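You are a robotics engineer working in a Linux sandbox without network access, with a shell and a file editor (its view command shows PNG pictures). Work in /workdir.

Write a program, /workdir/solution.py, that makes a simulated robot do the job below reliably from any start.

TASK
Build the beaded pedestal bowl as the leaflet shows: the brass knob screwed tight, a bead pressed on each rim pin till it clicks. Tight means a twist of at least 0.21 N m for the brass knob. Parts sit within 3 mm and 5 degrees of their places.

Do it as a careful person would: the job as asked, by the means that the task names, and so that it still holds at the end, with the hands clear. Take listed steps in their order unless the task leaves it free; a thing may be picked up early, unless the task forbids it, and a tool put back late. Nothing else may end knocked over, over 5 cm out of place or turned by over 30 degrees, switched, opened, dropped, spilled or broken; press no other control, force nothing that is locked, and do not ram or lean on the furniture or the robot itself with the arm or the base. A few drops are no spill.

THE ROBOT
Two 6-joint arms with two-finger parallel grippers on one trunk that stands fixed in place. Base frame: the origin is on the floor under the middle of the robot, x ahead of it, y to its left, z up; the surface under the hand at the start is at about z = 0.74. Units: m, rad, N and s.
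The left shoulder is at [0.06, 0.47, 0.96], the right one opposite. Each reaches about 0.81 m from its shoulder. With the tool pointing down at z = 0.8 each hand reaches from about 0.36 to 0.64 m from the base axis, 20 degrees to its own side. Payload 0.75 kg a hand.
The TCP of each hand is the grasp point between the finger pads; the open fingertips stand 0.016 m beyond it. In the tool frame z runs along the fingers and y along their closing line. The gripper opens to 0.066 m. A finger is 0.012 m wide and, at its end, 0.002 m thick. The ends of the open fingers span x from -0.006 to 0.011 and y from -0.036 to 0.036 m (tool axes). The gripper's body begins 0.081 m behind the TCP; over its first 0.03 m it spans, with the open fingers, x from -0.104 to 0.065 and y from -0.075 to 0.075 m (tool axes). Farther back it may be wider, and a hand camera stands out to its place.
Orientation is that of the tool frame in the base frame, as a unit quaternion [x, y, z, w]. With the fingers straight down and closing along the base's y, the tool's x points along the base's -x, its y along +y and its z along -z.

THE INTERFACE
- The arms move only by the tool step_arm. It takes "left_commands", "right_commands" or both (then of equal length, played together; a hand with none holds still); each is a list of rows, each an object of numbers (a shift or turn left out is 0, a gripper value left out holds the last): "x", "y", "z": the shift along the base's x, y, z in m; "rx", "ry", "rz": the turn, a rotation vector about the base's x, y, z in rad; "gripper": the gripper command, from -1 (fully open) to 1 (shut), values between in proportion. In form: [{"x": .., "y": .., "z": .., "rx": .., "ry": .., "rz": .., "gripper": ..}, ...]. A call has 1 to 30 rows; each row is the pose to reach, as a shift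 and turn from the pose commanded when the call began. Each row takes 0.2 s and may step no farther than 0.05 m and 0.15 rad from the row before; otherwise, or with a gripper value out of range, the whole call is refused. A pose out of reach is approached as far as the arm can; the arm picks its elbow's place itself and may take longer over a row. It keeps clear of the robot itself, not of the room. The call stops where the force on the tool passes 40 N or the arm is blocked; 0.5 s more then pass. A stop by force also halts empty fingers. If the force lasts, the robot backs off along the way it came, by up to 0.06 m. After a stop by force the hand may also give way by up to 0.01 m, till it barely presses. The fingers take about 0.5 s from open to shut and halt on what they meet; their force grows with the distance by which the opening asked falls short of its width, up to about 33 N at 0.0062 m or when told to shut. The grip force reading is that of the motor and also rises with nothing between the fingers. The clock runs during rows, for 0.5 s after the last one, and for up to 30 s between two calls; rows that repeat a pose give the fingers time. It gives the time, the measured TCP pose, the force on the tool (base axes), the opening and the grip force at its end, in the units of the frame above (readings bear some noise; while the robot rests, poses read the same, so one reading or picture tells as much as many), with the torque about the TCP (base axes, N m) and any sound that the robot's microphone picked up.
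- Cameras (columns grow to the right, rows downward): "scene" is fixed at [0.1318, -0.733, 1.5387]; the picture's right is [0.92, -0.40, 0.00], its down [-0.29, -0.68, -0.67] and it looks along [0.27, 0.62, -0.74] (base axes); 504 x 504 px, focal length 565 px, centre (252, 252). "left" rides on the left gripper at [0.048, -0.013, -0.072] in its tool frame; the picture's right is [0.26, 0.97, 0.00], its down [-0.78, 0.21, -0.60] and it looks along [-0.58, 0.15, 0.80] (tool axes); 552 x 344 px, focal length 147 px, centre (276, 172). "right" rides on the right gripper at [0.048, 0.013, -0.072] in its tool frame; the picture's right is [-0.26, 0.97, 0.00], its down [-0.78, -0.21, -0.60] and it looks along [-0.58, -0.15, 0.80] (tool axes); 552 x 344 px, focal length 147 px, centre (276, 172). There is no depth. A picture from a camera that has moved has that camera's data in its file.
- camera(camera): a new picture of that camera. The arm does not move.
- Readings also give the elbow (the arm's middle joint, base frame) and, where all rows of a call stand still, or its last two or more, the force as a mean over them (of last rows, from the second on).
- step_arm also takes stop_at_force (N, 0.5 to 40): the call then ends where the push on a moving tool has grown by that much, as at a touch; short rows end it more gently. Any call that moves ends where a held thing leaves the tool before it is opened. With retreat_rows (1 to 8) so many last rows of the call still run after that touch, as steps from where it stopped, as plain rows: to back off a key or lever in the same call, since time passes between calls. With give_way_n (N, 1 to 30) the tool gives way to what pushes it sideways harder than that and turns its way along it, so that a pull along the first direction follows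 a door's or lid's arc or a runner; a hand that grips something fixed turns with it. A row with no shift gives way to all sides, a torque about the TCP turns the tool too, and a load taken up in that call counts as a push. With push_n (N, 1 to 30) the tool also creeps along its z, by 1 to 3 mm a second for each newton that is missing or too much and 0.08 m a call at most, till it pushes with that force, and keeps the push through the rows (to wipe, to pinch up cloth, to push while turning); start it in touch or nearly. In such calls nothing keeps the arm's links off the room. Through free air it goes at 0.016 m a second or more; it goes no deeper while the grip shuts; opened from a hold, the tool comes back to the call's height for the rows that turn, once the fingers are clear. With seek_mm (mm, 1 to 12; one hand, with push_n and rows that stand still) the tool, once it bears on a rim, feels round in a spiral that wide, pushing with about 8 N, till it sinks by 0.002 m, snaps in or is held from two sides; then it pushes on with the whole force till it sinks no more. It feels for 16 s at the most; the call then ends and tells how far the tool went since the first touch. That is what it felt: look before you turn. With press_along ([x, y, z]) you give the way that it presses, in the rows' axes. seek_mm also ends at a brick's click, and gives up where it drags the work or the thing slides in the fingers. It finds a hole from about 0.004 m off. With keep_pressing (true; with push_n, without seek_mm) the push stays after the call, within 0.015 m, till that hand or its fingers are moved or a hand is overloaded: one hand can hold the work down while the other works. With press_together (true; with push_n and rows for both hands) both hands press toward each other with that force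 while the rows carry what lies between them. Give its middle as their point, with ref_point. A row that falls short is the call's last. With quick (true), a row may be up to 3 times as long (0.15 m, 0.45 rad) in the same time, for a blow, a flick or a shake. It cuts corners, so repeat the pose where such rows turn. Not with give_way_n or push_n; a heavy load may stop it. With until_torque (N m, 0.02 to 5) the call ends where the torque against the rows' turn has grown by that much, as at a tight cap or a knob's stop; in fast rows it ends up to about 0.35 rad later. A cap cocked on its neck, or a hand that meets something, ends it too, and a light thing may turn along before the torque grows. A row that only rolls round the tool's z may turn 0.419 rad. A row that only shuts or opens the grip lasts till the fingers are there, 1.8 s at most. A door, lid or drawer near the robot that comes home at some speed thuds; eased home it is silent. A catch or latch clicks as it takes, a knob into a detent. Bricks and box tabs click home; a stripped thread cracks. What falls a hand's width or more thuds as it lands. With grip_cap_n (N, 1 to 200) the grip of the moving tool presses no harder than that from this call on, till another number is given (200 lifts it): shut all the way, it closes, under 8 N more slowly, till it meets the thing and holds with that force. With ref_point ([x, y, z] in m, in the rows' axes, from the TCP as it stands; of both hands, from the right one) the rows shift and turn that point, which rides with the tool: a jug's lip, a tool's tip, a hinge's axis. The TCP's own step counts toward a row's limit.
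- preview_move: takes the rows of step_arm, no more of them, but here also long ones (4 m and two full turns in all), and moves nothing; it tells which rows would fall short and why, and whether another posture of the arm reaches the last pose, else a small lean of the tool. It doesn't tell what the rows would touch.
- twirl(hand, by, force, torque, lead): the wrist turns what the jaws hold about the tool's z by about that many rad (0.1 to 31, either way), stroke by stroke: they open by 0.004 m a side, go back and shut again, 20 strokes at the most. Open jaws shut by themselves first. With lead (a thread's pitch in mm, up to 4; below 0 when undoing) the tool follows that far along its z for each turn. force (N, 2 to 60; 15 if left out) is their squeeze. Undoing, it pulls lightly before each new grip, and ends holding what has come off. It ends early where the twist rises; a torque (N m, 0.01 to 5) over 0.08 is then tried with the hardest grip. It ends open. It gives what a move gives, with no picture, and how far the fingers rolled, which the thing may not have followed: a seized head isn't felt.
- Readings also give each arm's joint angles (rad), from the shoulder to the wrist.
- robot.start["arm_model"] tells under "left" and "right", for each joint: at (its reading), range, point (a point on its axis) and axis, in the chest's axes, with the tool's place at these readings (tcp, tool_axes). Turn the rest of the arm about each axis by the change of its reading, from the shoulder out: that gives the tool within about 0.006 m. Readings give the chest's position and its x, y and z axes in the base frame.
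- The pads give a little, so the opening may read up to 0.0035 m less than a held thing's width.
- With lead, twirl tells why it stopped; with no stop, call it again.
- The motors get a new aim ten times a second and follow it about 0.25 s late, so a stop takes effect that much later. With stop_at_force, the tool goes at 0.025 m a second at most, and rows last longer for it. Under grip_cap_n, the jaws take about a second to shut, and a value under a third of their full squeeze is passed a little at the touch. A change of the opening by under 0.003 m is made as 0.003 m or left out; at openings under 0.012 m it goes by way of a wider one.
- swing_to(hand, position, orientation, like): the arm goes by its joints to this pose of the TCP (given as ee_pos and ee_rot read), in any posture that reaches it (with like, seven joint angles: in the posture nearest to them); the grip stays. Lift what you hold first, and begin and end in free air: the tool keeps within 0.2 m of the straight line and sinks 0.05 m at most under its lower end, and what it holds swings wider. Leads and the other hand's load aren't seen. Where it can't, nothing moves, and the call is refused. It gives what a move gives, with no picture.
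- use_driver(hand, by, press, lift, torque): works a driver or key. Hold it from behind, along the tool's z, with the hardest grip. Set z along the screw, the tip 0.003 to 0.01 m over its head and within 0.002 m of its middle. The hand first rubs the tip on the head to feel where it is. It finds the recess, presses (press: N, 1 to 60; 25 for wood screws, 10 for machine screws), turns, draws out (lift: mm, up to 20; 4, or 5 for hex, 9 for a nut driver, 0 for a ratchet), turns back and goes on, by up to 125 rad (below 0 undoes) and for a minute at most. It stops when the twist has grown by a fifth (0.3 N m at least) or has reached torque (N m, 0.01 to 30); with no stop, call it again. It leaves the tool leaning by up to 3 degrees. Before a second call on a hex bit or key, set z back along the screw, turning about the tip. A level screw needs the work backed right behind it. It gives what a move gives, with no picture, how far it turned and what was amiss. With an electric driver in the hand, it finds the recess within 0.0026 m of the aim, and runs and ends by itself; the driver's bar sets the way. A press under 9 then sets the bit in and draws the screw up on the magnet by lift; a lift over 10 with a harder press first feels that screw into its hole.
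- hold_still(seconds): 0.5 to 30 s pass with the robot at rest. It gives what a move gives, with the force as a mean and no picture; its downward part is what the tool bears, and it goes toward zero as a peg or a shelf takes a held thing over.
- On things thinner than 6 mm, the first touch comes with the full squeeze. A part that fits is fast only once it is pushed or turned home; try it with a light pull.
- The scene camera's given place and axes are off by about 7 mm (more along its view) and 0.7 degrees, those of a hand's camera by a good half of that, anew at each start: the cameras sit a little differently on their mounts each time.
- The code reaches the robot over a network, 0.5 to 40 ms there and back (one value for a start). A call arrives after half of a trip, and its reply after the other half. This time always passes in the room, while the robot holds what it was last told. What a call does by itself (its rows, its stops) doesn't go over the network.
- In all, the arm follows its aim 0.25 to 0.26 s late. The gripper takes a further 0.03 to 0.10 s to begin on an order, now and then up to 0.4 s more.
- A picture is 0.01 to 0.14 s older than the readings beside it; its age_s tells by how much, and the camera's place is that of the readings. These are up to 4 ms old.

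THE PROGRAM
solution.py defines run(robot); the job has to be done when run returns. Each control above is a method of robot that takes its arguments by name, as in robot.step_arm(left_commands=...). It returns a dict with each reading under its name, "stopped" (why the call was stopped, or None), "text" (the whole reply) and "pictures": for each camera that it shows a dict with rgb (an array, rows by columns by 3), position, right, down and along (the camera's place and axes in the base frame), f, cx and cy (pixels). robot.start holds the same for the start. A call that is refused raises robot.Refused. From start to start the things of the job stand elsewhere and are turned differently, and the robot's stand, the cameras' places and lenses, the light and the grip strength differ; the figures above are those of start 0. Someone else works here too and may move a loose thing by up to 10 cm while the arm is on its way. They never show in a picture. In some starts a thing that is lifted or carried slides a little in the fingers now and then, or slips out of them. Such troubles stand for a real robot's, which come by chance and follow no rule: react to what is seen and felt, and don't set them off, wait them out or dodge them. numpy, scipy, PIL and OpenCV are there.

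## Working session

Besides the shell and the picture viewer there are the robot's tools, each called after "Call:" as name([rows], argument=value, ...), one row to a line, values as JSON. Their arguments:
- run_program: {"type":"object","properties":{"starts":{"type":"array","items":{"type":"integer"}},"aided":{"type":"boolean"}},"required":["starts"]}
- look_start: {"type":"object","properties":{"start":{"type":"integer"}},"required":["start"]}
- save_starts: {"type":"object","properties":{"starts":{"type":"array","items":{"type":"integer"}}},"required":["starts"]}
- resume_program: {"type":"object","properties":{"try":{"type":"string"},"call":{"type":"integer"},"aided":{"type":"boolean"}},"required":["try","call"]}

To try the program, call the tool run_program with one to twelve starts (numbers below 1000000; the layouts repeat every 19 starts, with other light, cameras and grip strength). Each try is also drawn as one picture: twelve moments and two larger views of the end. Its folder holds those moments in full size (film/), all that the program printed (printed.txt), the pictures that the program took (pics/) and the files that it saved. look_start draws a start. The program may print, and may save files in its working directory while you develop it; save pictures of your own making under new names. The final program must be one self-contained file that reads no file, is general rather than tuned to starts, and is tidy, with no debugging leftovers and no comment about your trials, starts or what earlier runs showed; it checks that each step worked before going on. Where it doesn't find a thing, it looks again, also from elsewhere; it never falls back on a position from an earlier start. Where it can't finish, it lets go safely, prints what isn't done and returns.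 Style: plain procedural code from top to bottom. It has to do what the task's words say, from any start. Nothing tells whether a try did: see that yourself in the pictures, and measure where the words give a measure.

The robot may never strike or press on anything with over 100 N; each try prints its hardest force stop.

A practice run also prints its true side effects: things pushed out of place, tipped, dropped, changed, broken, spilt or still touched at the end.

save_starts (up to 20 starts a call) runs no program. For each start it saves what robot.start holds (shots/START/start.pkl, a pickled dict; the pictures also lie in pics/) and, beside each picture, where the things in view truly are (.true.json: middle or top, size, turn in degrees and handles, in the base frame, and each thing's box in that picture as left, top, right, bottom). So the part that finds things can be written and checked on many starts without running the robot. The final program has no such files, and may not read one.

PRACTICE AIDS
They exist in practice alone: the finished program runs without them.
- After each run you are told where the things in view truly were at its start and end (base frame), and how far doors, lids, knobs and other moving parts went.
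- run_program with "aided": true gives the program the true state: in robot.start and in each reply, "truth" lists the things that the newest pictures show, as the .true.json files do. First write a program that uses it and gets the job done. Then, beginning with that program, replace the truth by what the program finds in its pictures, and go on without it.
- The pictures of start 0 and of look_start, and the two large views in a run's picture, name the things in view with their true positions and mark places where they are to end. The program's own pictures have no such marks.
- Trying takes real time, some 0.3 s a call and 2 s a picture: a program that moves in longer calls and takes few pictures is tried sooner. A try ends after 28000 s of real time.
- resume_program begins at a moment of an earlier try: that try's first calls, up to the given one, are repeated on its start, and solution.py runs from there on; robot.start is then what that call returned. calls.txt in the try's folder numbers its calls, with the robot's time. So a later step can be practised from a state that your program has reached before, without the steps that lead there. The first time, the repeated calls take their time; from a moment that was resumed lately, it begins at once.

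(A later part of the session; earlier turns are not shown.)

Call:
resume_program(try="013_start6", call=117)

```text
start 6: the program ran to its end; ended at 265 s after 71 calls; force stops 0; side effects: none; picture: runs/014_start6/film.png
truly, at the start (base frame, m): marble plinth middle [0.453, -0.147, 0.801], turned -90.0 degrees; flared foot middle [0.318, -0.022, 0.772], turned -90.0 degrees; wooden collar middle [0.303, -0.117, 0.759], turned -90.0 degrees; fluted dish middle [0.453, 0.108, 0.781], turned -90.0 degrees; brass knob middle [0.303, -0.197, 0.756], turned -90.0 degrees; rim bead middle [0.313, -0.287, 0.766], turned -90.0 degrees; rim bead middle [0.313, -0.339, 0.766], turned -90.0 degrees; rim bead middle [0.313, -0.391, 0.766], turned -90.0 degrees; rim bead middle [0.313, -0.443, 0.766], turned -90.0 degrees; rim bead middle [0.383, -0.287, 0.766], turned -90.0 degrees; rim bead middle [0.383, -0.339, 0.766], turned -90.0 degrees; rim bead middle [0.383, -0.391, 0.766], turned -90.0 degrees; rim bead middle [0.383, -0.443, 0.766], turned -90.0 degrees; rim bead middle [0.453, -0.287, 0.766], turned -90.0 degrees; rim bead middle [0.453, -0.339, 0.766], turned -90.0 degrees; rim bead middle [0.453, -0.391, 0.766], turned -90.0 degrees
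truly, at the end (base frame, m): marble plinth middle [0.453, -0.15, 0.801], turned -94.0 degrees; flared foot middle [0.453, -0.15, 0.79], turned -93.0 degrees; wooden collar middle [0.452, -0.15, 0.829], turned -94.0 degrees; fluted dish middle [0.453, -0.15, 0.878], turned -92.0 degrees; brass knob middle [0.453, -0.15, 0.858], turned -38.0 degrees; rim bead middle [0.313, -0.287, 0.766], turned -90.0 degrees; rim bead middle [0.313, -0.339, 0.766], turned -90.0 degrees; rim bead middle [0.313, -0.391, 0.766], turned -90.0 degrees; rim bead middle [0.313, -0.443, 0.766], turned -90.0 degrees; rim bead middle [0.383, -0.287, 0.766], turned -90.0 degrees; rim bead middle [0.383, -0.339, 0.766], turned -90.0 degrees; rim bead middle [0.383, -0.391, 0.766], turned -90.0 degrees; rim bead middle [0.383, -0.443, 0.766], turned -90.0 degrees; rim bead middle [0.453, -0.287, 0.766], turned -90.0 degrees; rim bead middle [0.453, -0.339, 0.766], turned -90.0 degrees; rim bead middle [0.453, -0.391, 0.766], turned -90.0 degrees
 0.7  2.6  4.4 -1.4 -1.1 10.6] p [ 50.   -1.8 117.5] F [-0.4, 0.4, 0.6] T [0.01, -0.16, 0.03] w 26.9  []
turn q6 -0.005 lag [ 1.4  2.4  4.5 -1.  -1.   7.8] p [ 50.3  -2.1 117.4] F [-2.6, -1.9, 0.1] T [0.09, -0.16, 0.06] w 26.9  []
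turn q6 0.798 lag [ 1.8  2.2  4.4 -0.7 -0.8  4.6] p [ 50.4  -2.4 117.3] F [-2.8, -2.9, -0.6] T [0.32, -0.11, 0.02] w 26.9  []
turn q6 1.592 lag [ 1.6  2.5  3.   0.9 -0.6 10.5] p [ 50.2  -2.8 117.1] F [0.1, -0.6, 0.7] T [0.31, -0.37, 0.06] w 26.9  []
turn q6 2.393 lag [ 1.5  2.4  3.   0.9 -2.5  9.4] p [ 49.8  -3.  117. ] F [-0.7, -1.9, 0.4] T [0.04, -0.04, 0.06] w 26.9  []
see_held True held [-0.5 -0.4 17.8] p [49.  -3.8 99.3] tilt [1.5 0.7] sw 0.14 out 1.00 ring nan pins nan n 34 #52
back q6 -2.398 lag [-0.7  2.5  4.3  0.9 -5.1 -1.4] p [ 49.   -2.1 117.4] F [-4.8, -4.2, -1.2] T [0.08, -0.16, 0.0] w 39.8  []
CHECKPOINT snug call 173
tight q6 -2.379 lag [-0.4  3.1  3.4  0.7 -4.4  9.5] p [ 49.   -2.2 117.5] F [0.6, 1.5, 2.4] T [-0.02, 0.13, 0.04] w 27.0  []
tight q6 -2.344 lag [-0.8  3.1  3.4  2.5 -4.5  4.2] p [ 49.1  -2.3 117.5] F [-0.1, 0.2, 0.8] T [0.21, 0.14, 0.01] w 27.0  []
tight q6 -2.320 lag [-1.   3.   3.   2.5 -2.8 10.5] p [ 49.2  -2.1 117.4] F [1.0, -0.6, 1.5] T [-0.04, 0.12, 0.06] w 27.0  []
tight q6 -2.290 lag [-0.8  3.   3.   2.4 -2.9 10.2] p [ 49.2  -2.2 117.3] F [1.2, -0.9, 1.0] T [0.0, 0.12, 0.06] w 27.0  []
tight q6 -2.260 lag [-0.7  3.1  3.1  1.  -2.6 10.8] p [ 49.2  -2.  117.4] F [0.9, 0.6, 2.8] T [0.03, 0.1, 0.07] w 27.0  []
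tight q6 -2.229 lag [-0.5  3.   3.1  0.6 -2.7  9.4] p [ 49.1  -2.  117.4] F [1.4, -0.3, 0.7] T [-0.11, 0.17, 0.05] w 27.0  []
tight q6 -2.192 lag [-1.1  3.   3.1  2.6 -2.8  2.6] p [ 49.2  -2.1 117.4] F [-0.1, 0.4, 0.3] T [0.2, 0.13, 0.01] w 27.0  []
tight q6 -2.166 lag [-0.6  3.   3.1  0.9 -2.8  6.5] p [ 49.1  -2.  117.4] F [-1.1, -0.4, -0.2] T [-0.14, 0.09, 0.07] w 27.0  []
tight q6 -2.136 lag [-0.7  3.   3.1  0.8 -2.7  6.4] p [ 49.1  -2.  117.4] F [0.1, -0.7, -0.4] T [-0.11, 0.07, 0.05] w 27.0  []
tight q6 -2.103 lag [-0.7  2.5  4.9  0.8 -5.6  3.5] p [ 49.   -2.  117.6] F [-5.1, -6.1, 0.6] T [0.35, -0.14, 0.04] w 27.0  []
tight q6 -2.075 lag [-0.7  1.3  5.8  0.8 -5.   5.4] p [ 49.3  -1.8 117.3] F [1.6, 0.5, 1.2] T [-0.06, 0.15, 0.06] w 27.0  []
tight q6 -2.046 lag [-0.8  1.6  5.3  0.7 -4.8  6.5] p [ 49.2  -1.8 117.3] F [1.1, 1.1, 1.4] T [-0.04, 0.11, 0.03] w 27.0  []
open q6 -2.039 lag [-0.9  1.4  5.2  0.8 -0.8 -0.7] p [ 49.7  -1.3 117.1] F [2.4, 2.1, 0.3] T [-0.15, 0.06, 0.02] w 40.0  []
```

```bash
cd /workdir; head -32 runs/014_start6/printed.txt | cut -c1-200
```

```text
start q6 -2.246 lag [-2.6  8.4 15.1 -2.9 -9.   2.1] p [ 49.9   0.9 126. ] F [1.2, 1.2, 0.7] T [-0.06, 0.14, -0.02] w 26.9  []
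down q6 -2.246 lag [-2.6 14.5 10.  -2.9 -7.7  2.1] p [ 49.7   0.7 125.1] F [1.7, 1.2, 8.5] T [-0.02, 0.18, 0.02] w 26.9  []
turn q6 -1.450 lag [-3.3 13.1 11.9 -2.8 -7.8  6. ] p [ 49.9   1.2 124.9] F [-2.2, -1.9, 3.6] T [0.07, 0.18, 0.02] w 26.9  []
turn q6 -0.653 lag [-3.6 13.1 11.8 -1.1 -6.   8.7] p [ 50.3   1.3 124.9] F [-0.9, -0.9, 2.3] T [0.04, 0.27, 0.01] w 26.9  []
turn q6 0.150 lag [-2.6 12.8 11.7 -1.  -5.1  6. ] p [ 50.7   0.9 124.7] F [1.6, 1.0, 4.1] T [0.1, 0.24, 0.0] w 26.9  []
turn q6 0.948 lag [-2.1 12.3 11.7 -0.7 -4.7  7.8] p [ 50.9   0.6 124.5] F [-0.3, 0.1, 5.2] T [0.24, -0.02, 0.0] w 26.9  []
turn q6 1.754 lag [-2.3 12.1 11.8  1.  -7.6  1.8] p [ 50.5   0.1 124.4] F [-5.4, -4.3, 3.3] T [0.29, -0.18, 0.05] w 26.9  []
turn q6 2.550 lag [-2.3 12.6 10.1 -0.8 -7.6  5.9] p [ 49.9   0.1 124.2] F [-4.6, -3.7, 4.8] T [0.14, -0.2, 0.05] w 26.9  []
see_held True held [ 0.4 -0.3 20.9] p [ 49.5   0.3 103.3] tilt [0.8 0.3] sw -0.21 out 1.00 ring nan pins nan n 39 #8
back q6 -2.389 lag [-2.2  6.6  8.5  3.  -4.6 -7.3] p [ 50.1  -0.7 120.7] F [0.4, 0.1, 1.0] T [-0.09, 0.09, -0.02] w 39.8  []
turn q6 -1.604 lag [-4.   6.2  8.3  0.7 -0.7  7.7] p [ 49.8   0.8 120.4] F [-3.4, -2.6, -0.5] T [0.33, -0.21, 0.03] w 26.9  []
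turn q6 -0.803 lag [-3.3  6.1  8.4 -0.9 -0.5  6.7] p [ 50.    0.8 120.4] F [-3.0, -3.4, -0.1] T [0.19, -0.16, 0.03] w 26.9  []
turn q6 0.002 lag [-2.9  6.   8.3  0.8 -0.4  1.8] p [ 50.3   0.3 120.3] F [3.5, 2.6, 2.2] T [0.09, 0.29, 0.02] w 26.9  []
turn q6 0.794 lag [-2.1  5.8  7.7 -1.3  0.9  9.5] p [ 50.4   0.3 120. ] F [2.0, 0.8, 1.9] T [0.26, 0.05, -0.03] w 26.9  []
turn q6 1.604 lag [-2.4  5.8  7.5  0.8  0.8 -0.5] p [ 50.4  -0.  120. ] F [0.8, 1.5, 2.6] T [0.2, -0.06, 0.04] w 26.9  []
turn q6 2.402 lag [-2.5  5.9  6.6  0.7 -0.4  1.8] p [ 49.9  -0.2 119.8] F [1.2, 1.6, 2.4] T [0.13, 0.11, 0.01] w 26.9  []
see_held True held [-1.3 -0.5 19.3] p [ 49.   -1.7 100.5] tilt [1.  0.5] sw 0.32 out 1.00 ring nan pins nan n 34 #19
back q6 -2.402 lag [-2.1  5.1  4.9  1.1 -6.  -4.6] p [ 48.7  -1.4 118.9] F [-2.6, -2.2, -0.7] T [-0.02, -0.11, 0.03] w 39.8  []
turn q6 -1.613 lag [-3.9  2.9  8.2  0.5 -4.6  6.4] p [ 48.9   0.1 118.7] F [-1.2, -0.6, 0.0] T [0.23, -0.06, 0.01] w 26.9  []
turn q6 -0.813 lag [-1.9  2.8  8.2 -1.  -4.6  6.5] p [ 49.5  -0.5 118.7] F [-1.5, -1.2, 0.0] T [0.14, 0.0, 0.02] w 26.9  []
turn q6 -0.010 lag [ 1.   2.1  9.4 -1.3 -5.   3.8] p [ 50.6  -1.5 118.7] F [1.1, -0.3, 0.3] T [0.28, 0.1, 0.01] w 26.7  []
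turn q6 0.787 lag [ 1.8  3.2  6.5  1.1 -2.6  6.6] p [ 50.9  -2.4 118.4] F [5.6, 4.5, 5.3] T [0.09, 0.31, 0.04] w 26.7  []
turn q6 1.581 lag [ 2.8  3.2  6.4  0.6 -4.4 12.6] p [ 50.8  -3.  118.4] F [2.0, 0.4, 5.4] T [0.11, -0.06, 0.05] w 26.9  []
turn q6 2.391 lag [ 1.1  4.1  4.8  3.  -7.6  2.7] p [ 49.7  -3.3 118.4] F [-2.7, -3.5, 0.1] T [0.15, -0.04, 0.01] w 26.9  []
see_held True held [-0.5 -0.6 18.5] p [ 48.7  -4.2 100. ] tilt [1.4 0.9] sw 0.39 out 1.00 ring nan pins nan n 35 #30
back q6 -2.393 lag [-0.5  4.2  4.4  0.9 -6.  -2.5] p [ 49.1  -2.1 118.4] F [-4.5, -4.9, -0.8] T [0.03, -0.15, 0.01] w 39.7  []
turn q6 -1.607 lag [-0.5  4.2  4.3  0.8 -3.1 11.4] p [ 49.5  -1.8 118.3] F [1.2, 0.8, 2.8] T [-0.07, 0.1, 0.07] w 26.9  []
turn q6 -0.808 lag [-0.4  3.1  5.7  0.6 -3.  12.4] p [ 49.9  -1.6 118.1] F [-1.8, -1.5, -0.5] T [0.07, -0.19, 0.07] w 26.9  []
turn q6 0.002 lag [ 0.9  3.1  6.  -1.2 -3.   2.6] p [ 50.2  -1.8 118.2] F [-3.8, -3.4, 0.0] T [0.26, -0.06, 0.03] w 26.9  []
turn q6 0.789 lag [ 2.7  3.1  5.5 -3.1 -2.5 15.6] p [ 50.4  -2.3 118.1] F [-1.9, -1.6, 0.3] T [0.18, -0.24, 0.08] w 26.9  []
turn q6 1.599 lag [ 0.8  2.6  4.9  2.7 -2.6  5.6] p [ 50.3  -2.7 117.7] F [0.1, -1.1, 1.0] T [0.29, -0.25, 0.05] w 26.9  []
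turn q6 2.395 lag [ 0.6  3.   3.2  2.7 -2.5  9.6] p [ 49.8  -2.8 117.4] F [1.0, -0.1, 1.9] T [0.02, 0.02, 0.07] w 26.9  []
```

```bash
cd /workdir; ls dev runs; wc -l dev/*.py
```

```text
dev:
003_start2.pkl
003_start2c.pkl
003_start6.pkl
003_start6c.pkl
a10.py
a11.py
a2.py
a3.py
a4.py
a5.py
a6.py
a7.py
a8.py
a9.py
base.py
build.sh
common.py
e10.py
e11.py
e12.py
e2.py
e3.py
e4.py
e5.py
e6.py
e7.py
e8.py
e9.py
g.py
grid0.py
grid1.py
k.py
lv.py
p1_core.py
p2_vision.py
p3_plan.py
p4_job.py
rp.py
t1.py
view.py
wrap.py

runs:
002_start1
003_start2
003_start6
004_start6
005_start6
006_start6
007_start6
008_start6
009_start6
010_start6
011_start6
012_start6
013_start6
014_start6
    17 dev/a10.py
    20 dev/a11.py
    36 dev/a2.py
    31 dev/a3.py
    44 dev/a4.py
    33 dev/a5.py
    20 dev/a6.py
    19 dev/a7.py
    42 dev/a8.py
    10 dev/a9.py
    40 dev/base.py
    31 dev/common.py
    16 dev/e10.py
     8 dev/e11.py
    20 dev/e12.py
    36 dev/e2.py
    45 dev/e3.py
    77 dev/e4.py
    30 dev/e5.py
    27 dev/e6.py
    24 dev/e7.py
    85 dev/e8.py
    16 dev/e9.py
    99 dev/g.py
    53 dev/grid0.py
    40 dev/grid1.py
    21 dev/k.py
    14 dev/lv.py
   419 dev/p1_core.py
   229 dev/p2_vision.py
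   111 dev/p3_plan.py
   149 dev/p4_job.py
    41 dev/rp.py
    22 dev/t1.py
    18 dev/view.py
    71 dev/wrap.py
  2014 total
```

```bash
cd /workdir; cat dev/p1_core.py
```

```text
"""Build the beaded pedestal bowl with the right arm.

All places are in the frame of the cutting mat (origin in the middle of its top). The mat's 20 mm grid gives the
true pose of the hand camera in every picture; the arm's joint offsets are fitted to these poses as they come in.
"""
from types import SimpleNamespace

import cv2
import numpy as np
from scipy.spatial.transform import Rotation

PITCH = 0.02
MAT_HALF = np.array([0.16, 0.36])
JOINTS = [0, 1, 3, 4, 5, 6]
PLAY = np.array([0.0025, 0.0125, 0.0095, 0.001, 0.0045, 0.0015])   # lag of each joint behind its aim from friction
SAG = np.array([0.0, -0.015, -0.006, 0.0, 0.0, 0.0])
STIFFNESS = np.array([240.0, 240.0, 240.0, 100.0, 100.0, 100.0])
OPENING, WRIST = 0.066, 0.2
UP = np.array([0.0, 0.0, 1.0])

S = SimpleNamespace()


class Trouble(Exception):
    """A step that cannot be finished."""


# ---------------------------------------------------------------- geometry

def turn(w):
    return cv2.Rodrigues(np.asarray(w, float))[0]


def turn_of(R):
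    return Rotation.from_matrix(R).as_rotvec()


def nearest_rotation(M):
    U, _, V = np.linalg.svd(M)
    return U @ V


def gap(p, R, p0, R0):
    return np.r_[p - p0, turn_of(R @ R0.T)]


def length(v):
    return float(np.linalg.norm(v))


def at_height(p, z):
    return np.array([p[0], p[1], z])


def attitude(yaw, pitch=0.0, roll=0.0):
    """Tool axes: fingers down, leaning by pitch toward the heading yaw, the camera on the near side."""
    return turn([0, 0, yaw]) @ turn([0, -pitch, 0]) @ turn([roll, 0, 0]) @ np.diag([-1.0, 1.0, -1.0])


def least_turn(a, b):
    """The smallest turn, as a vector, that takes the direction a to b."""
    axis = np.cross(a, b)
    return axis * np.arctan2(length(axis), a @ b) / max(length(axis), 1e-9)


def wrap(angle):
    return (angle + np.pi) % (2 * np.pi) - np.pi


def lean_and_yaw(R):
    lean = least_turn(-UP, R[:, 2])
    x = turn(-lean) @ R[:, 0]
    return lean, np.arctan2(-x[1], -x[0])


def heading(p):
    """Direction from the shoulder to a place."""
    shoulder = S.theta[:3] + turn(S.theta[3:6]) @ (S.arm.point[1] - S.origin)
    return float(np.arctan2(p[1] - shoulder[1], p[0] - shoulder[0]))


# ---------------------------------------------------------------- the mat's grid

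def rays(pic, uv):
    uv = np.asarray(uv, float)
    return np.concatenate([(uv - [pic['cx'], pic['cy']]) / pic['f'], np.ones(uv.shape[:-1] + (1,))], -1)


def green_mask(rgb):
    soft = cv2.GaussianBlur(rgb.astype(np.float32), (0, 0), 1.5)
    r, g, b = soft[..., 0], soft[..., 1], soft[..., 2]
    return (g - r > 0.05 * g) & (g > 50) & (g > 0.92 * b)


def grid_points(pic):
    """Rays through the middles of thin bright lines on the mat, and the lines' normals in the picture."""
    green = cv2.erode(green_mask(pic['rgb']).astype(np.uint8), np.ones((5, 5), np.uint8)) > 0
    g = cv2.GaussianBlur(np.log(pic['rgb'].astype(np.float32) @ np.float32([1, 0.5, 0.5]) + 20), (0, 0), 1.0)
    gx, gy = cv2.Sobel(g, -1, 1, 0, ksize=1) / 2, cv2.Sobel(g, -1, 0, 1, ksize=1) / 2
    xx, yy, xy = cv2.Sobel(g, -1, 2, 0, ksize=1), cv2.Sobel(g, -1, 0, 2, ksize=1), cv2.Sobel(g, -1, 1, 1, ksize=3) / 4
    angle = 0.5 * np.arctan2(-2 * cv2.GaussianBlur(xy, (0, 0), 1.2), cv2.GaussianBlur(yy - xx, (0, 0), 1.2))
    nx, ny = np.cos(angle), np.sin(angle)
    across = xx * nx * nx + 2 * xy * nx * ny + yy * ny * ny
    t = -(gx * nx + gy * ny) / np.minimum(across, -1e-6)
    ok = green & (across < -0.007) & (np.maximum(abs(t * nx), abs(t * ny)) <= 0.52)
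    ok &= abs(xx + yy - across) < -0.5 * across
    v, u = np.nonzero(ok)
    return rays(pic, np.c_[u + 0.5 + (t * nx)[ok], v + 0.5 + (t * ny)[ok]]), np.c_[nx[ok], ny[ok]]


def grid_terms(ray, normal, f, c, R):
    """Where line points meet the mat, which way their line runs, and how that changes with the camera's pose."""
    d = ray @ R.T
    down = np.maximum(-d[:, 2], 1e-3)
    a, b, h = d[:, 0] / down, d[:, 1] / down, c[2]
    gx = (R[0, :2] + a[:, None] * R[2, :2]) * (h / down / f)[:, None]
    gy = (R[1, :2] + b[:, None] * R[2, :2]) * (h / down / f)[:, None]
    sx, sy = np.hypot(*gx.T), np.hypot(*gy.T)
    ax, ay = abs((gx * normal).sum(1)) / sx, abs((gy * normal).sum(1)) / sy
    on_y = ay > ax
    one, zero = np.ones_like(a), np.zeros_like(a)
    J = np.where(on_y[:, None], np.c_[zero, one, b, h * (1 + b * b), -h * a * b, h * a],
                 np.c_[one, zero, a, h * a * b, -h * (1 + a * a), -h * b])
    per_pixel = np.where(on_y, sy, sx)
    usable = (np.maximum(ax, ay) > 0.95) & (per_pixel < 0.0045) & (down > 0.15)
    return c[:2] + h * np.c_[a, b], on_y, J, np.hypot(0.25 * per_pixel, 0.0003), usable


def grid_fit(ray, normal, f, c0, R0, seed, spread):
    """Fit the camera's pose to the grid, from a patch round the seed outward."""
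    c, R = c0.copy(), R0.copy()
    hit, on_y, J, sigma, usable = grid_terms(ray, normal, f, c, R)
    far = np.hypot(*(hit - hit[seed]).T)
    for k in (0, 1):
        near = usable & (far < 0.03) & (on_y == k)
        c[k] -= np.angle(np.exp(2j * np.pi * hit[near, k] / PITCH).sum()) * PITCH / (2 * np.pi)
    prior = 1 / np.array([0.02, 0.02, spread[0], spread[1], spread[1], spread[1]]) ** 2
    for reach, soft in ((0.03, 8), (0.03, 4), (0.045, 4), (0.065, 4), (0.1, 4), (0.15, 4), (0.25, 4), (1, 4), (1, 3), (1, 3), (1, 3)):
        hit, on_y, J, sigma, usable = grid_terms(ray, normal, f, c, R)
        value = np.where(on_y, hit[:, 1], hit[:, 0])
        miss = value - PITCH * np.round(value / PITCH)
        w = (usable & (far < reach)) / (1 + (miss / (soft * sigma)) ** 2) ** 2 / sigma ** 2 / 10
        H = (J * w[:, None]).T @ J + np.diag(prior)
        step = -np.linalg.solve(H, J.T @ (w * miss) + prior * gap(c, R, c0, R0))
        c, R = c + step[:3], turn(step[3:]) @ R
    return SimpleNamespace(c=c, R=R, H=H, good=int((usable & (abs(miss) < 2.5 * sigma)).sum()), all=int(usable.sum()))


def grid_pose(pic, c0, R0, spread):
    """The camera's pose over the mat, up to whole cells of the grid; None where too little of it shows."""
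    ray, normal = grid_points(pic)
    hit, on_y, _, _, usable = grid_terms(ray, normal, pic['f'], c0, R0)
    index = np.nonzero(usable)[0]
    if len(index) < 150:
        return None
    seeds = index[np.linspace(0, len(index) - 1, 60).astype(int)]
    near = (np.linalg.norm(hit[seeds, None] - hit[None], axis=2) < 0.03) & usable
    merit = np.minimum((near & on_y).sum(1), (near & ~on_y).sum(1))
    best = None
    for seed in seeds[np.argsort(-merit)][[0, 4, 8, 14, 20, 28]]:
        fit = grid_fit(ray, normal, pic['f'], c0, R0, seed, spread)
        if best is None or fit.good > best.good:
            best = fit
        if best.good > 0.85 * best.all:
            break
    return best if best.good > 0.65 * best.all else None


def cell_votes(pic, c, R, shifts):
    """How well the mat's outline fits the green area, for shifts of the camera by whole cells."""
    green = green_mask(pic['rgb'])[2::4, 2::4]
    soft = cv2.GaussianBlur(pic['rgb'].astype(np.float32), (0, 0), 1.5)[2::4, 2::4]
    wood = (soft[..., 0] > 0.99 * soft[..., 1]) & (soft[..., 0] > 1.05 * soft[..., 2]) & (soft[..., 0] > 90)
    v, u = np.mgrid[2:pic['rgb'].shape[0]:4, 2:pic['rgb'].shape[1]:4]
    d = rays(pic, np.stack([u, v], -1) + 0.5) @ R.T
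    ok = d[..., 2] < -0.2 * np.linalg.norm(d, axis=-1)
    hit = c[:2] + c[2] * d[ok][:, :2] / -d[ok][:, 2:]
    inside = abs(hit[None] + PITCH * shifts[:, None, None]) < MAT_HALF
    return (inside[..., 0] * (green[ok] * 1.0 - wood[ok])) @ inside[..., 1].T


# ---------------------------------------------------------------- the arm's model

def read_arm_model(start):
    model, chest = start['arm_model']['right'], np.array(start['chest position'])
    axis = np.array(model['axis'])[JOINTS]
    return SimpleNamespace(at=np.array(model['at'])[JOINTS], point=np.array(model['point'])[JOINTS] + chest,
                           axis=axis / np.linalg.norm(axis, axis=1)[:, None], tcp=np.array(model['tcp']) + chest,
                           R=nearest_rotation(np.array(model['tool_axes']).T))


def read_pose(reply, hand='right'):
    return np.array(reply[hand + '_ee_pos']), Rotation.from_quat(reply[hand + '_ee_rot']).as_matrix()


def nominal_tool(q):
    """Pose and Jacobian of the tool in the base frame, as the robot reckons them."""
    R, t, points, axes = np.eye(3), np.zeros(3), [], []
    for p, a, dq in zip(S.arm.point, S.arm.axis, q - S.arm.at):
        points.append(R @ p + t)
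        axes.append(R @ a)
        Rj = turn(a * dq)
        t, R = R @ (p - Rj @ p) + t, R @ Rj
    tcp, axes = R @ S.arm.tcp + t, np.array(axes)
    return tcp, R @ S.arm.R, np.r_[np.cross(axes, tcp - np.array(points)).T, axes.T]


def fitted_tool(q):
    """The same in the mat's frame. S.theta: the mat's pose, the joints' offsets, the camera's seat."""
    p, R, J = nominal_tool(q + S.theta[6:12])
    B = turn(S.theta[3:6])
    return B @ (p - S.origin) + S.theta[:3], B @ R, np.r_[B @ J[:3], B @ J[3:]]


def true_tool(q):
    """The fitted pose with the bend that the last picture showed."""
    p, R, J = fitted_tool(q)
    return p + S.bend[:3], turn(S.bend[3:]) @ R, J


def camera_on(p, R):
    return p + R @ (S.seat[0] + S.theta[12:15]), R @ turn(S.theta[15:18]) @ S.seat[1]


def joints_for(model, p, R, q):
    for _ in range(25):
        p0, R0, J = model(q)
        miss = gap(p, R, p0, R0)
        if length(miss) < 2e-5:
            break
        q = q + np.clip(np.linalg.solve(J.T @ J + 1e-6 * np.eye(6), J.T @ miss), -0.2, 0.2)
    return q


def calibrate():
    """Fit S.theta to the camera poses seen with an unloaded hand."""
    prior = 1 / np.r_[0.04, 0.04, 0.002, 0.002, 0.002, 0.08, [0.06] * 6, [0.004] * 3, [0.008] * 3] ** 2
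    for _ in range(3):
        H, g = np.diag(prior), -prior * S.theta
        for q, fix, weight in S.fixes:
            p, R, J = fitted_tool(q)
            c, Rc = camera_on(p, R)
            A = np.zeros((6, 18))
            A[:, :6] = np.eye(6)
            A[:3, 3:6] = np.cross(np.eye(3), c - S.theta[:3]).T
            A[:, 6:12] = J
            A[:3, 6:12] += np.cross(J[3:].T, c - p).T
            A[:3, 12:15] = A[3:, 15:18] = R
            miss = gap(fix.c, fix.R, c, Rc)
            W = weight / (1 + miss @ weight @ miss / 30)
            H, g = H + A.T @ W @ A, g + A.T @ W @ miss
        S.theta = S.theta + np.linalg.solve(H, g)


def look(learn=False):
    """A picture from the right hand with the camera's true pose (c, R); it also corrects the tool's pose."""
    pic = S.robot.camera(camera='right')['pictures']['right']
    p, R, _ = fitted_tool(S.q)
    c0, R0 = camera_on(*true_tool(S.q)[:2])
    fix = grid_pose(pic, c0, R0, (0.008, 0.08) if len(S.fixes) < 6 else (0.003, 0.02))
    if fix is not None:
        fix.c[:2] -= PITCH * np.round((fix.c - c0)[:2] / PITCH)
        if learn:
            slack = np.diag(np.array([0.0003] * 3 + [0.001] * 3) ** 2)
            S.fixes.append((S.q, fix, np.linalg.inv(np.linalg.inv(fix.H) + slack)))
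            calibrate()
            p, R, _ = fitted_tool(S.q)
        c, Rc = camera_on(p, R)
        trust = np.diag(1 / np.array([0.001] * 3 + [0.003] * 3) ** 2) * (0.1 if S.loaded else 1.0)
        off = np.linalg.solve(fix.H + trust, fix.H @ gap(fix.c, fix.R, c, Rc))
        S.bend = np.r_[off[:3] + np.cross(off[3:], p - c), off[3:]]
    S.p, S.R, _ = true_tool(S.q)
    view = SimpleNamespace(rgb=pic['rgb'], f=pic['f'], cx=pic['cx'], cy=pic['cy'], fix=fix, tool=(S.p, S.R), width=S.width)
    view.c, view.R = camera_on(S.p, S.R)
    return prepare(view)


# ---------------------------------------------------------------- moving

def note(reply):
    """Take in the readings of a call; the pose reading is finer than that of the joints."""
    S.reply, S.width = reply, reply['right_gripper_width']
    q = np.array(reply['right_joint angles'])[JOINTS]
    p, R, J = nominal_tool(q)
    w = np.array([1e4] * 3 + [1.2e3] * 3)
    S.q = q + np.linalg.lstsq(np.r_[J * w[:, None], 3e3 * np.eye(6)], np.r_[gap(*read_pose(reply), p, R) * w, np.zeros(6)], rcond=None)[0]
    S.p, S.R, _ = true_tool(S.q)


def as_row(shift, gripper=None):
    row = dict(zip(('x', 'y', 'z', 'rx', 'ry', 'rz'), map(float, shift)))
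    if gripper is not None:
        row['gripper'] = float(gripper)
    return row


def play(aims, gripper=None, **options):
    """Send joint aims as rows of the tool's pose."""
    p0, R0, _ = nominal_tool(S.aim)
    steps, last = [], S.aim
    for aim in aims:
        step = gap(*nominal_tool(aim)[:2], *nominal_tool(last)[:2])
        parts = int(max(length(step[:3]) / 0.045, length(step[3:]) / 0.135)) + 1
        steps += [last + (aim - last) * (i + 1) / parts for i in range(parts)]
        last = aim
    for first in range(0, len(steps), 30):
        rows = [as_row(gap(*nominal_tool(aim)[:2], p0, R0), gripper) for aim in steps[first:first + 30]]
        note(S.robot.step_arm(right_commands=rows, **options))
        S.aim = steps[first:first + 30][-1]
        p0, R0, _ = nominal_tool(S.aim)
        if S.reply['stopped']:
            S.aim = S.q + S.sag
            break


def joints_along(p0, R0, q, p, R, step):
    """Joint angles along a straight line; the wrist rolls the way round that its range allows."""
    (lean0, yaw0), (lean, yaw) = lean_and_yaw(R0), lean_and_yaw(R)
    roll = wrap(yaw - yaw0)
    end = q[5] - roll + wrap(heading(p - WRIST * R[:, 2]) - heading(p0 - WRIST * R0[:, 2]))
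    roll += end - wrap(end)
    n = int(max(length(p - p0) / step, (length(lean - lean0) + abs(roll)) / (4 * step))) + 1
    path = []
    for share in np.arange(1, n + 1) / n:
        q = joints_for(true_tool, p0 + share * (p - p0), turn(lean0 + share * (lean - lean0)) @ attitude(yaw0 + share * roll), q)
        path.append(q)
    return path


def move(*poses, step=0.03, gripper=None, free=True, **options):
    """Go through the poses in straight lines, each joint's aim led by its friction and sag."""
    path = [S.q]
    for last, pose in zip(((S.p, S.R),) + poses, poses):
        path += joints_along(*last, path[-1], *pose, step)
    lead, aims = S.aim - S.q - S.sag, []
    for before, after in zip(path, path[1:]):
        lead = np.where(abs(after - before) > 0.0005, PLAY * np.sign(after - before), lead)
        aims.append(after + S.sag + lead)
    q0 = S.q
    play(aims, gripper, **options)
    if free and not S.reply['stopped']:
        moved = abs(S.q - q0)
        S.sag = S.sag + np.clip(moved / 0.03, 0.35, 0.9) * (path[-1] - S.q) * (abs(path[-1] - q0) > 0.0005)


def settle(p, R, within=0.0006, tries=5):
    """Close in on a pose that is near."""
    for _ in range(tries):
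        miss = gap(p, R, S.p, S.R)
        if length(miss[:2]) < within and abs(miss[2]) < 2 * within and length(miss[3:]) < 0.015:
            return
        move((p, R))


def jaws(width):
    return float(np.clip(1 - 2 * width / OPENING, -1, 1))


def set_jaws(width, **options):
    """Open or shut to a width; 0 grips."""
    note(S.robot.step_arm(right_commands=[as_row(np.zeros(6), jaws(width))], **options))


def begin(robot):
    S.robot, S.arm = robot, read_arm_model(robot.start)
    S.origin, S.theta, S.bend, S.sag = np.array([0.4, -0.15, 0.745]), np.zeros(18), np.zeros(6), SAG
    S.fixes, S.loaded = [], False
    pic = robot.start['pictures']['right']
    p, R = read_pose(robot.start)
    S.seat = R.T @ (pic['position'] - p), nearest_rotation(R.T @ np.array([pic['right'], pic['down'], pic['along']]).T)
    note(robot.start)


def swing(p, R):
    """Go to a pose by the joints; from then on the pose that the robot aims at is known exactly."""
    S.aim = joints_for(true_tool, p, R, S.q) + S.sag
    p, R, _ = nominal_tool(S.aim)
    note(S.robot.swing_to(hand='right', position=p.tolist(), orientation=Rotation.from_matrix(R).as_quat().tolist(),
                          like=np.insert(S.aim, 2, 0.0).tolist()))


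def park_left_arm():
    p, _ = read_pose(S.reply, 'left')
    way = np.array([0.33, 0.45, 1.03]) - p
    n = int(length(way) / 0.04) + 1
    note(S.robot.step_arm(left_commands=[as_row(np.r_[way * i / n, 0, 0, 0]) for i in range(1, n + 1)]))


def find_mat():
    """Find which cell of the grid the camera is over, by the mat's outline."""
    shifts = np.arange(-6, 7)
    for x, y, z, yaw, pitch in ((-0.02, -0.2, 0.25, 0.2, -0.2), (0.0, -0.1, 0.27, 0.6, -0.2), (-0.04, -0.28, 0.22, 0.0, -0.1)):
        swing(np.array([x, y, z]), attitude(yaw, pitch))
        pic = S.robot.camera(camera='right')['pictures']['right']
        c0, R0 = camera_on(S.p, S.R)
        fix = grid_pose(pic, c0, R0, (0.008, 0.08))
        if fix is None:
            continue
        votes = cell_votes(pic, fix.c, fix.R, shifts)
        i, j = np.unravel_index(votes.argmax(), votes.shape)
        if votes[i, j] - np.sort(votes.ravel())[-2] >= 10:
            fix.c[:2] += PITCH * shifts[[i, j]]
            S.fixes.append((S.q, fix, np.diag(1 / np.array([0.001] * 3 + [0.003] * 3) ** 2)))
            calibrate()
            S.p, S.R, _ = true_tool(S.q)
            return
    raise Trouble('the mat was not found')


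def survey():
    """Look over the mat from many sides; this also calibrates the arm."""
    views = []
    for x, y, z, yaw, pitch, roll in ((0.0, -0.22, 0.16, -30, -10, 0), (0.02, -0.22, 0.13, 60, 0, 0), (-0.04, -0.2, 0.12, 20, 22, 0),
                                      (-0.05, -0.1, 0.15, 110, -5, 0), (-0.05, -0.05, 0.16, 40, -20, 0), (-0.06, 0.05, 0.16, 0, 0, 20),
                                      (-0.04, 0.12, 0.17, 60, 10, -15), (0.0, 0.17, 0.18, 55, 20, 0), (0.06, 0.03, 0.2, 100, 0, 0),
                                      (0.08, 0.0, 0.19, -20, 0, 0), (0.02, -0.03, 0.18, 40, 10, 0)):
        move((np.array([x, y, z]), attitude(*np.radians([yaw, pitch, roll]))))
        views.append(look(learn=True))
    return views
```

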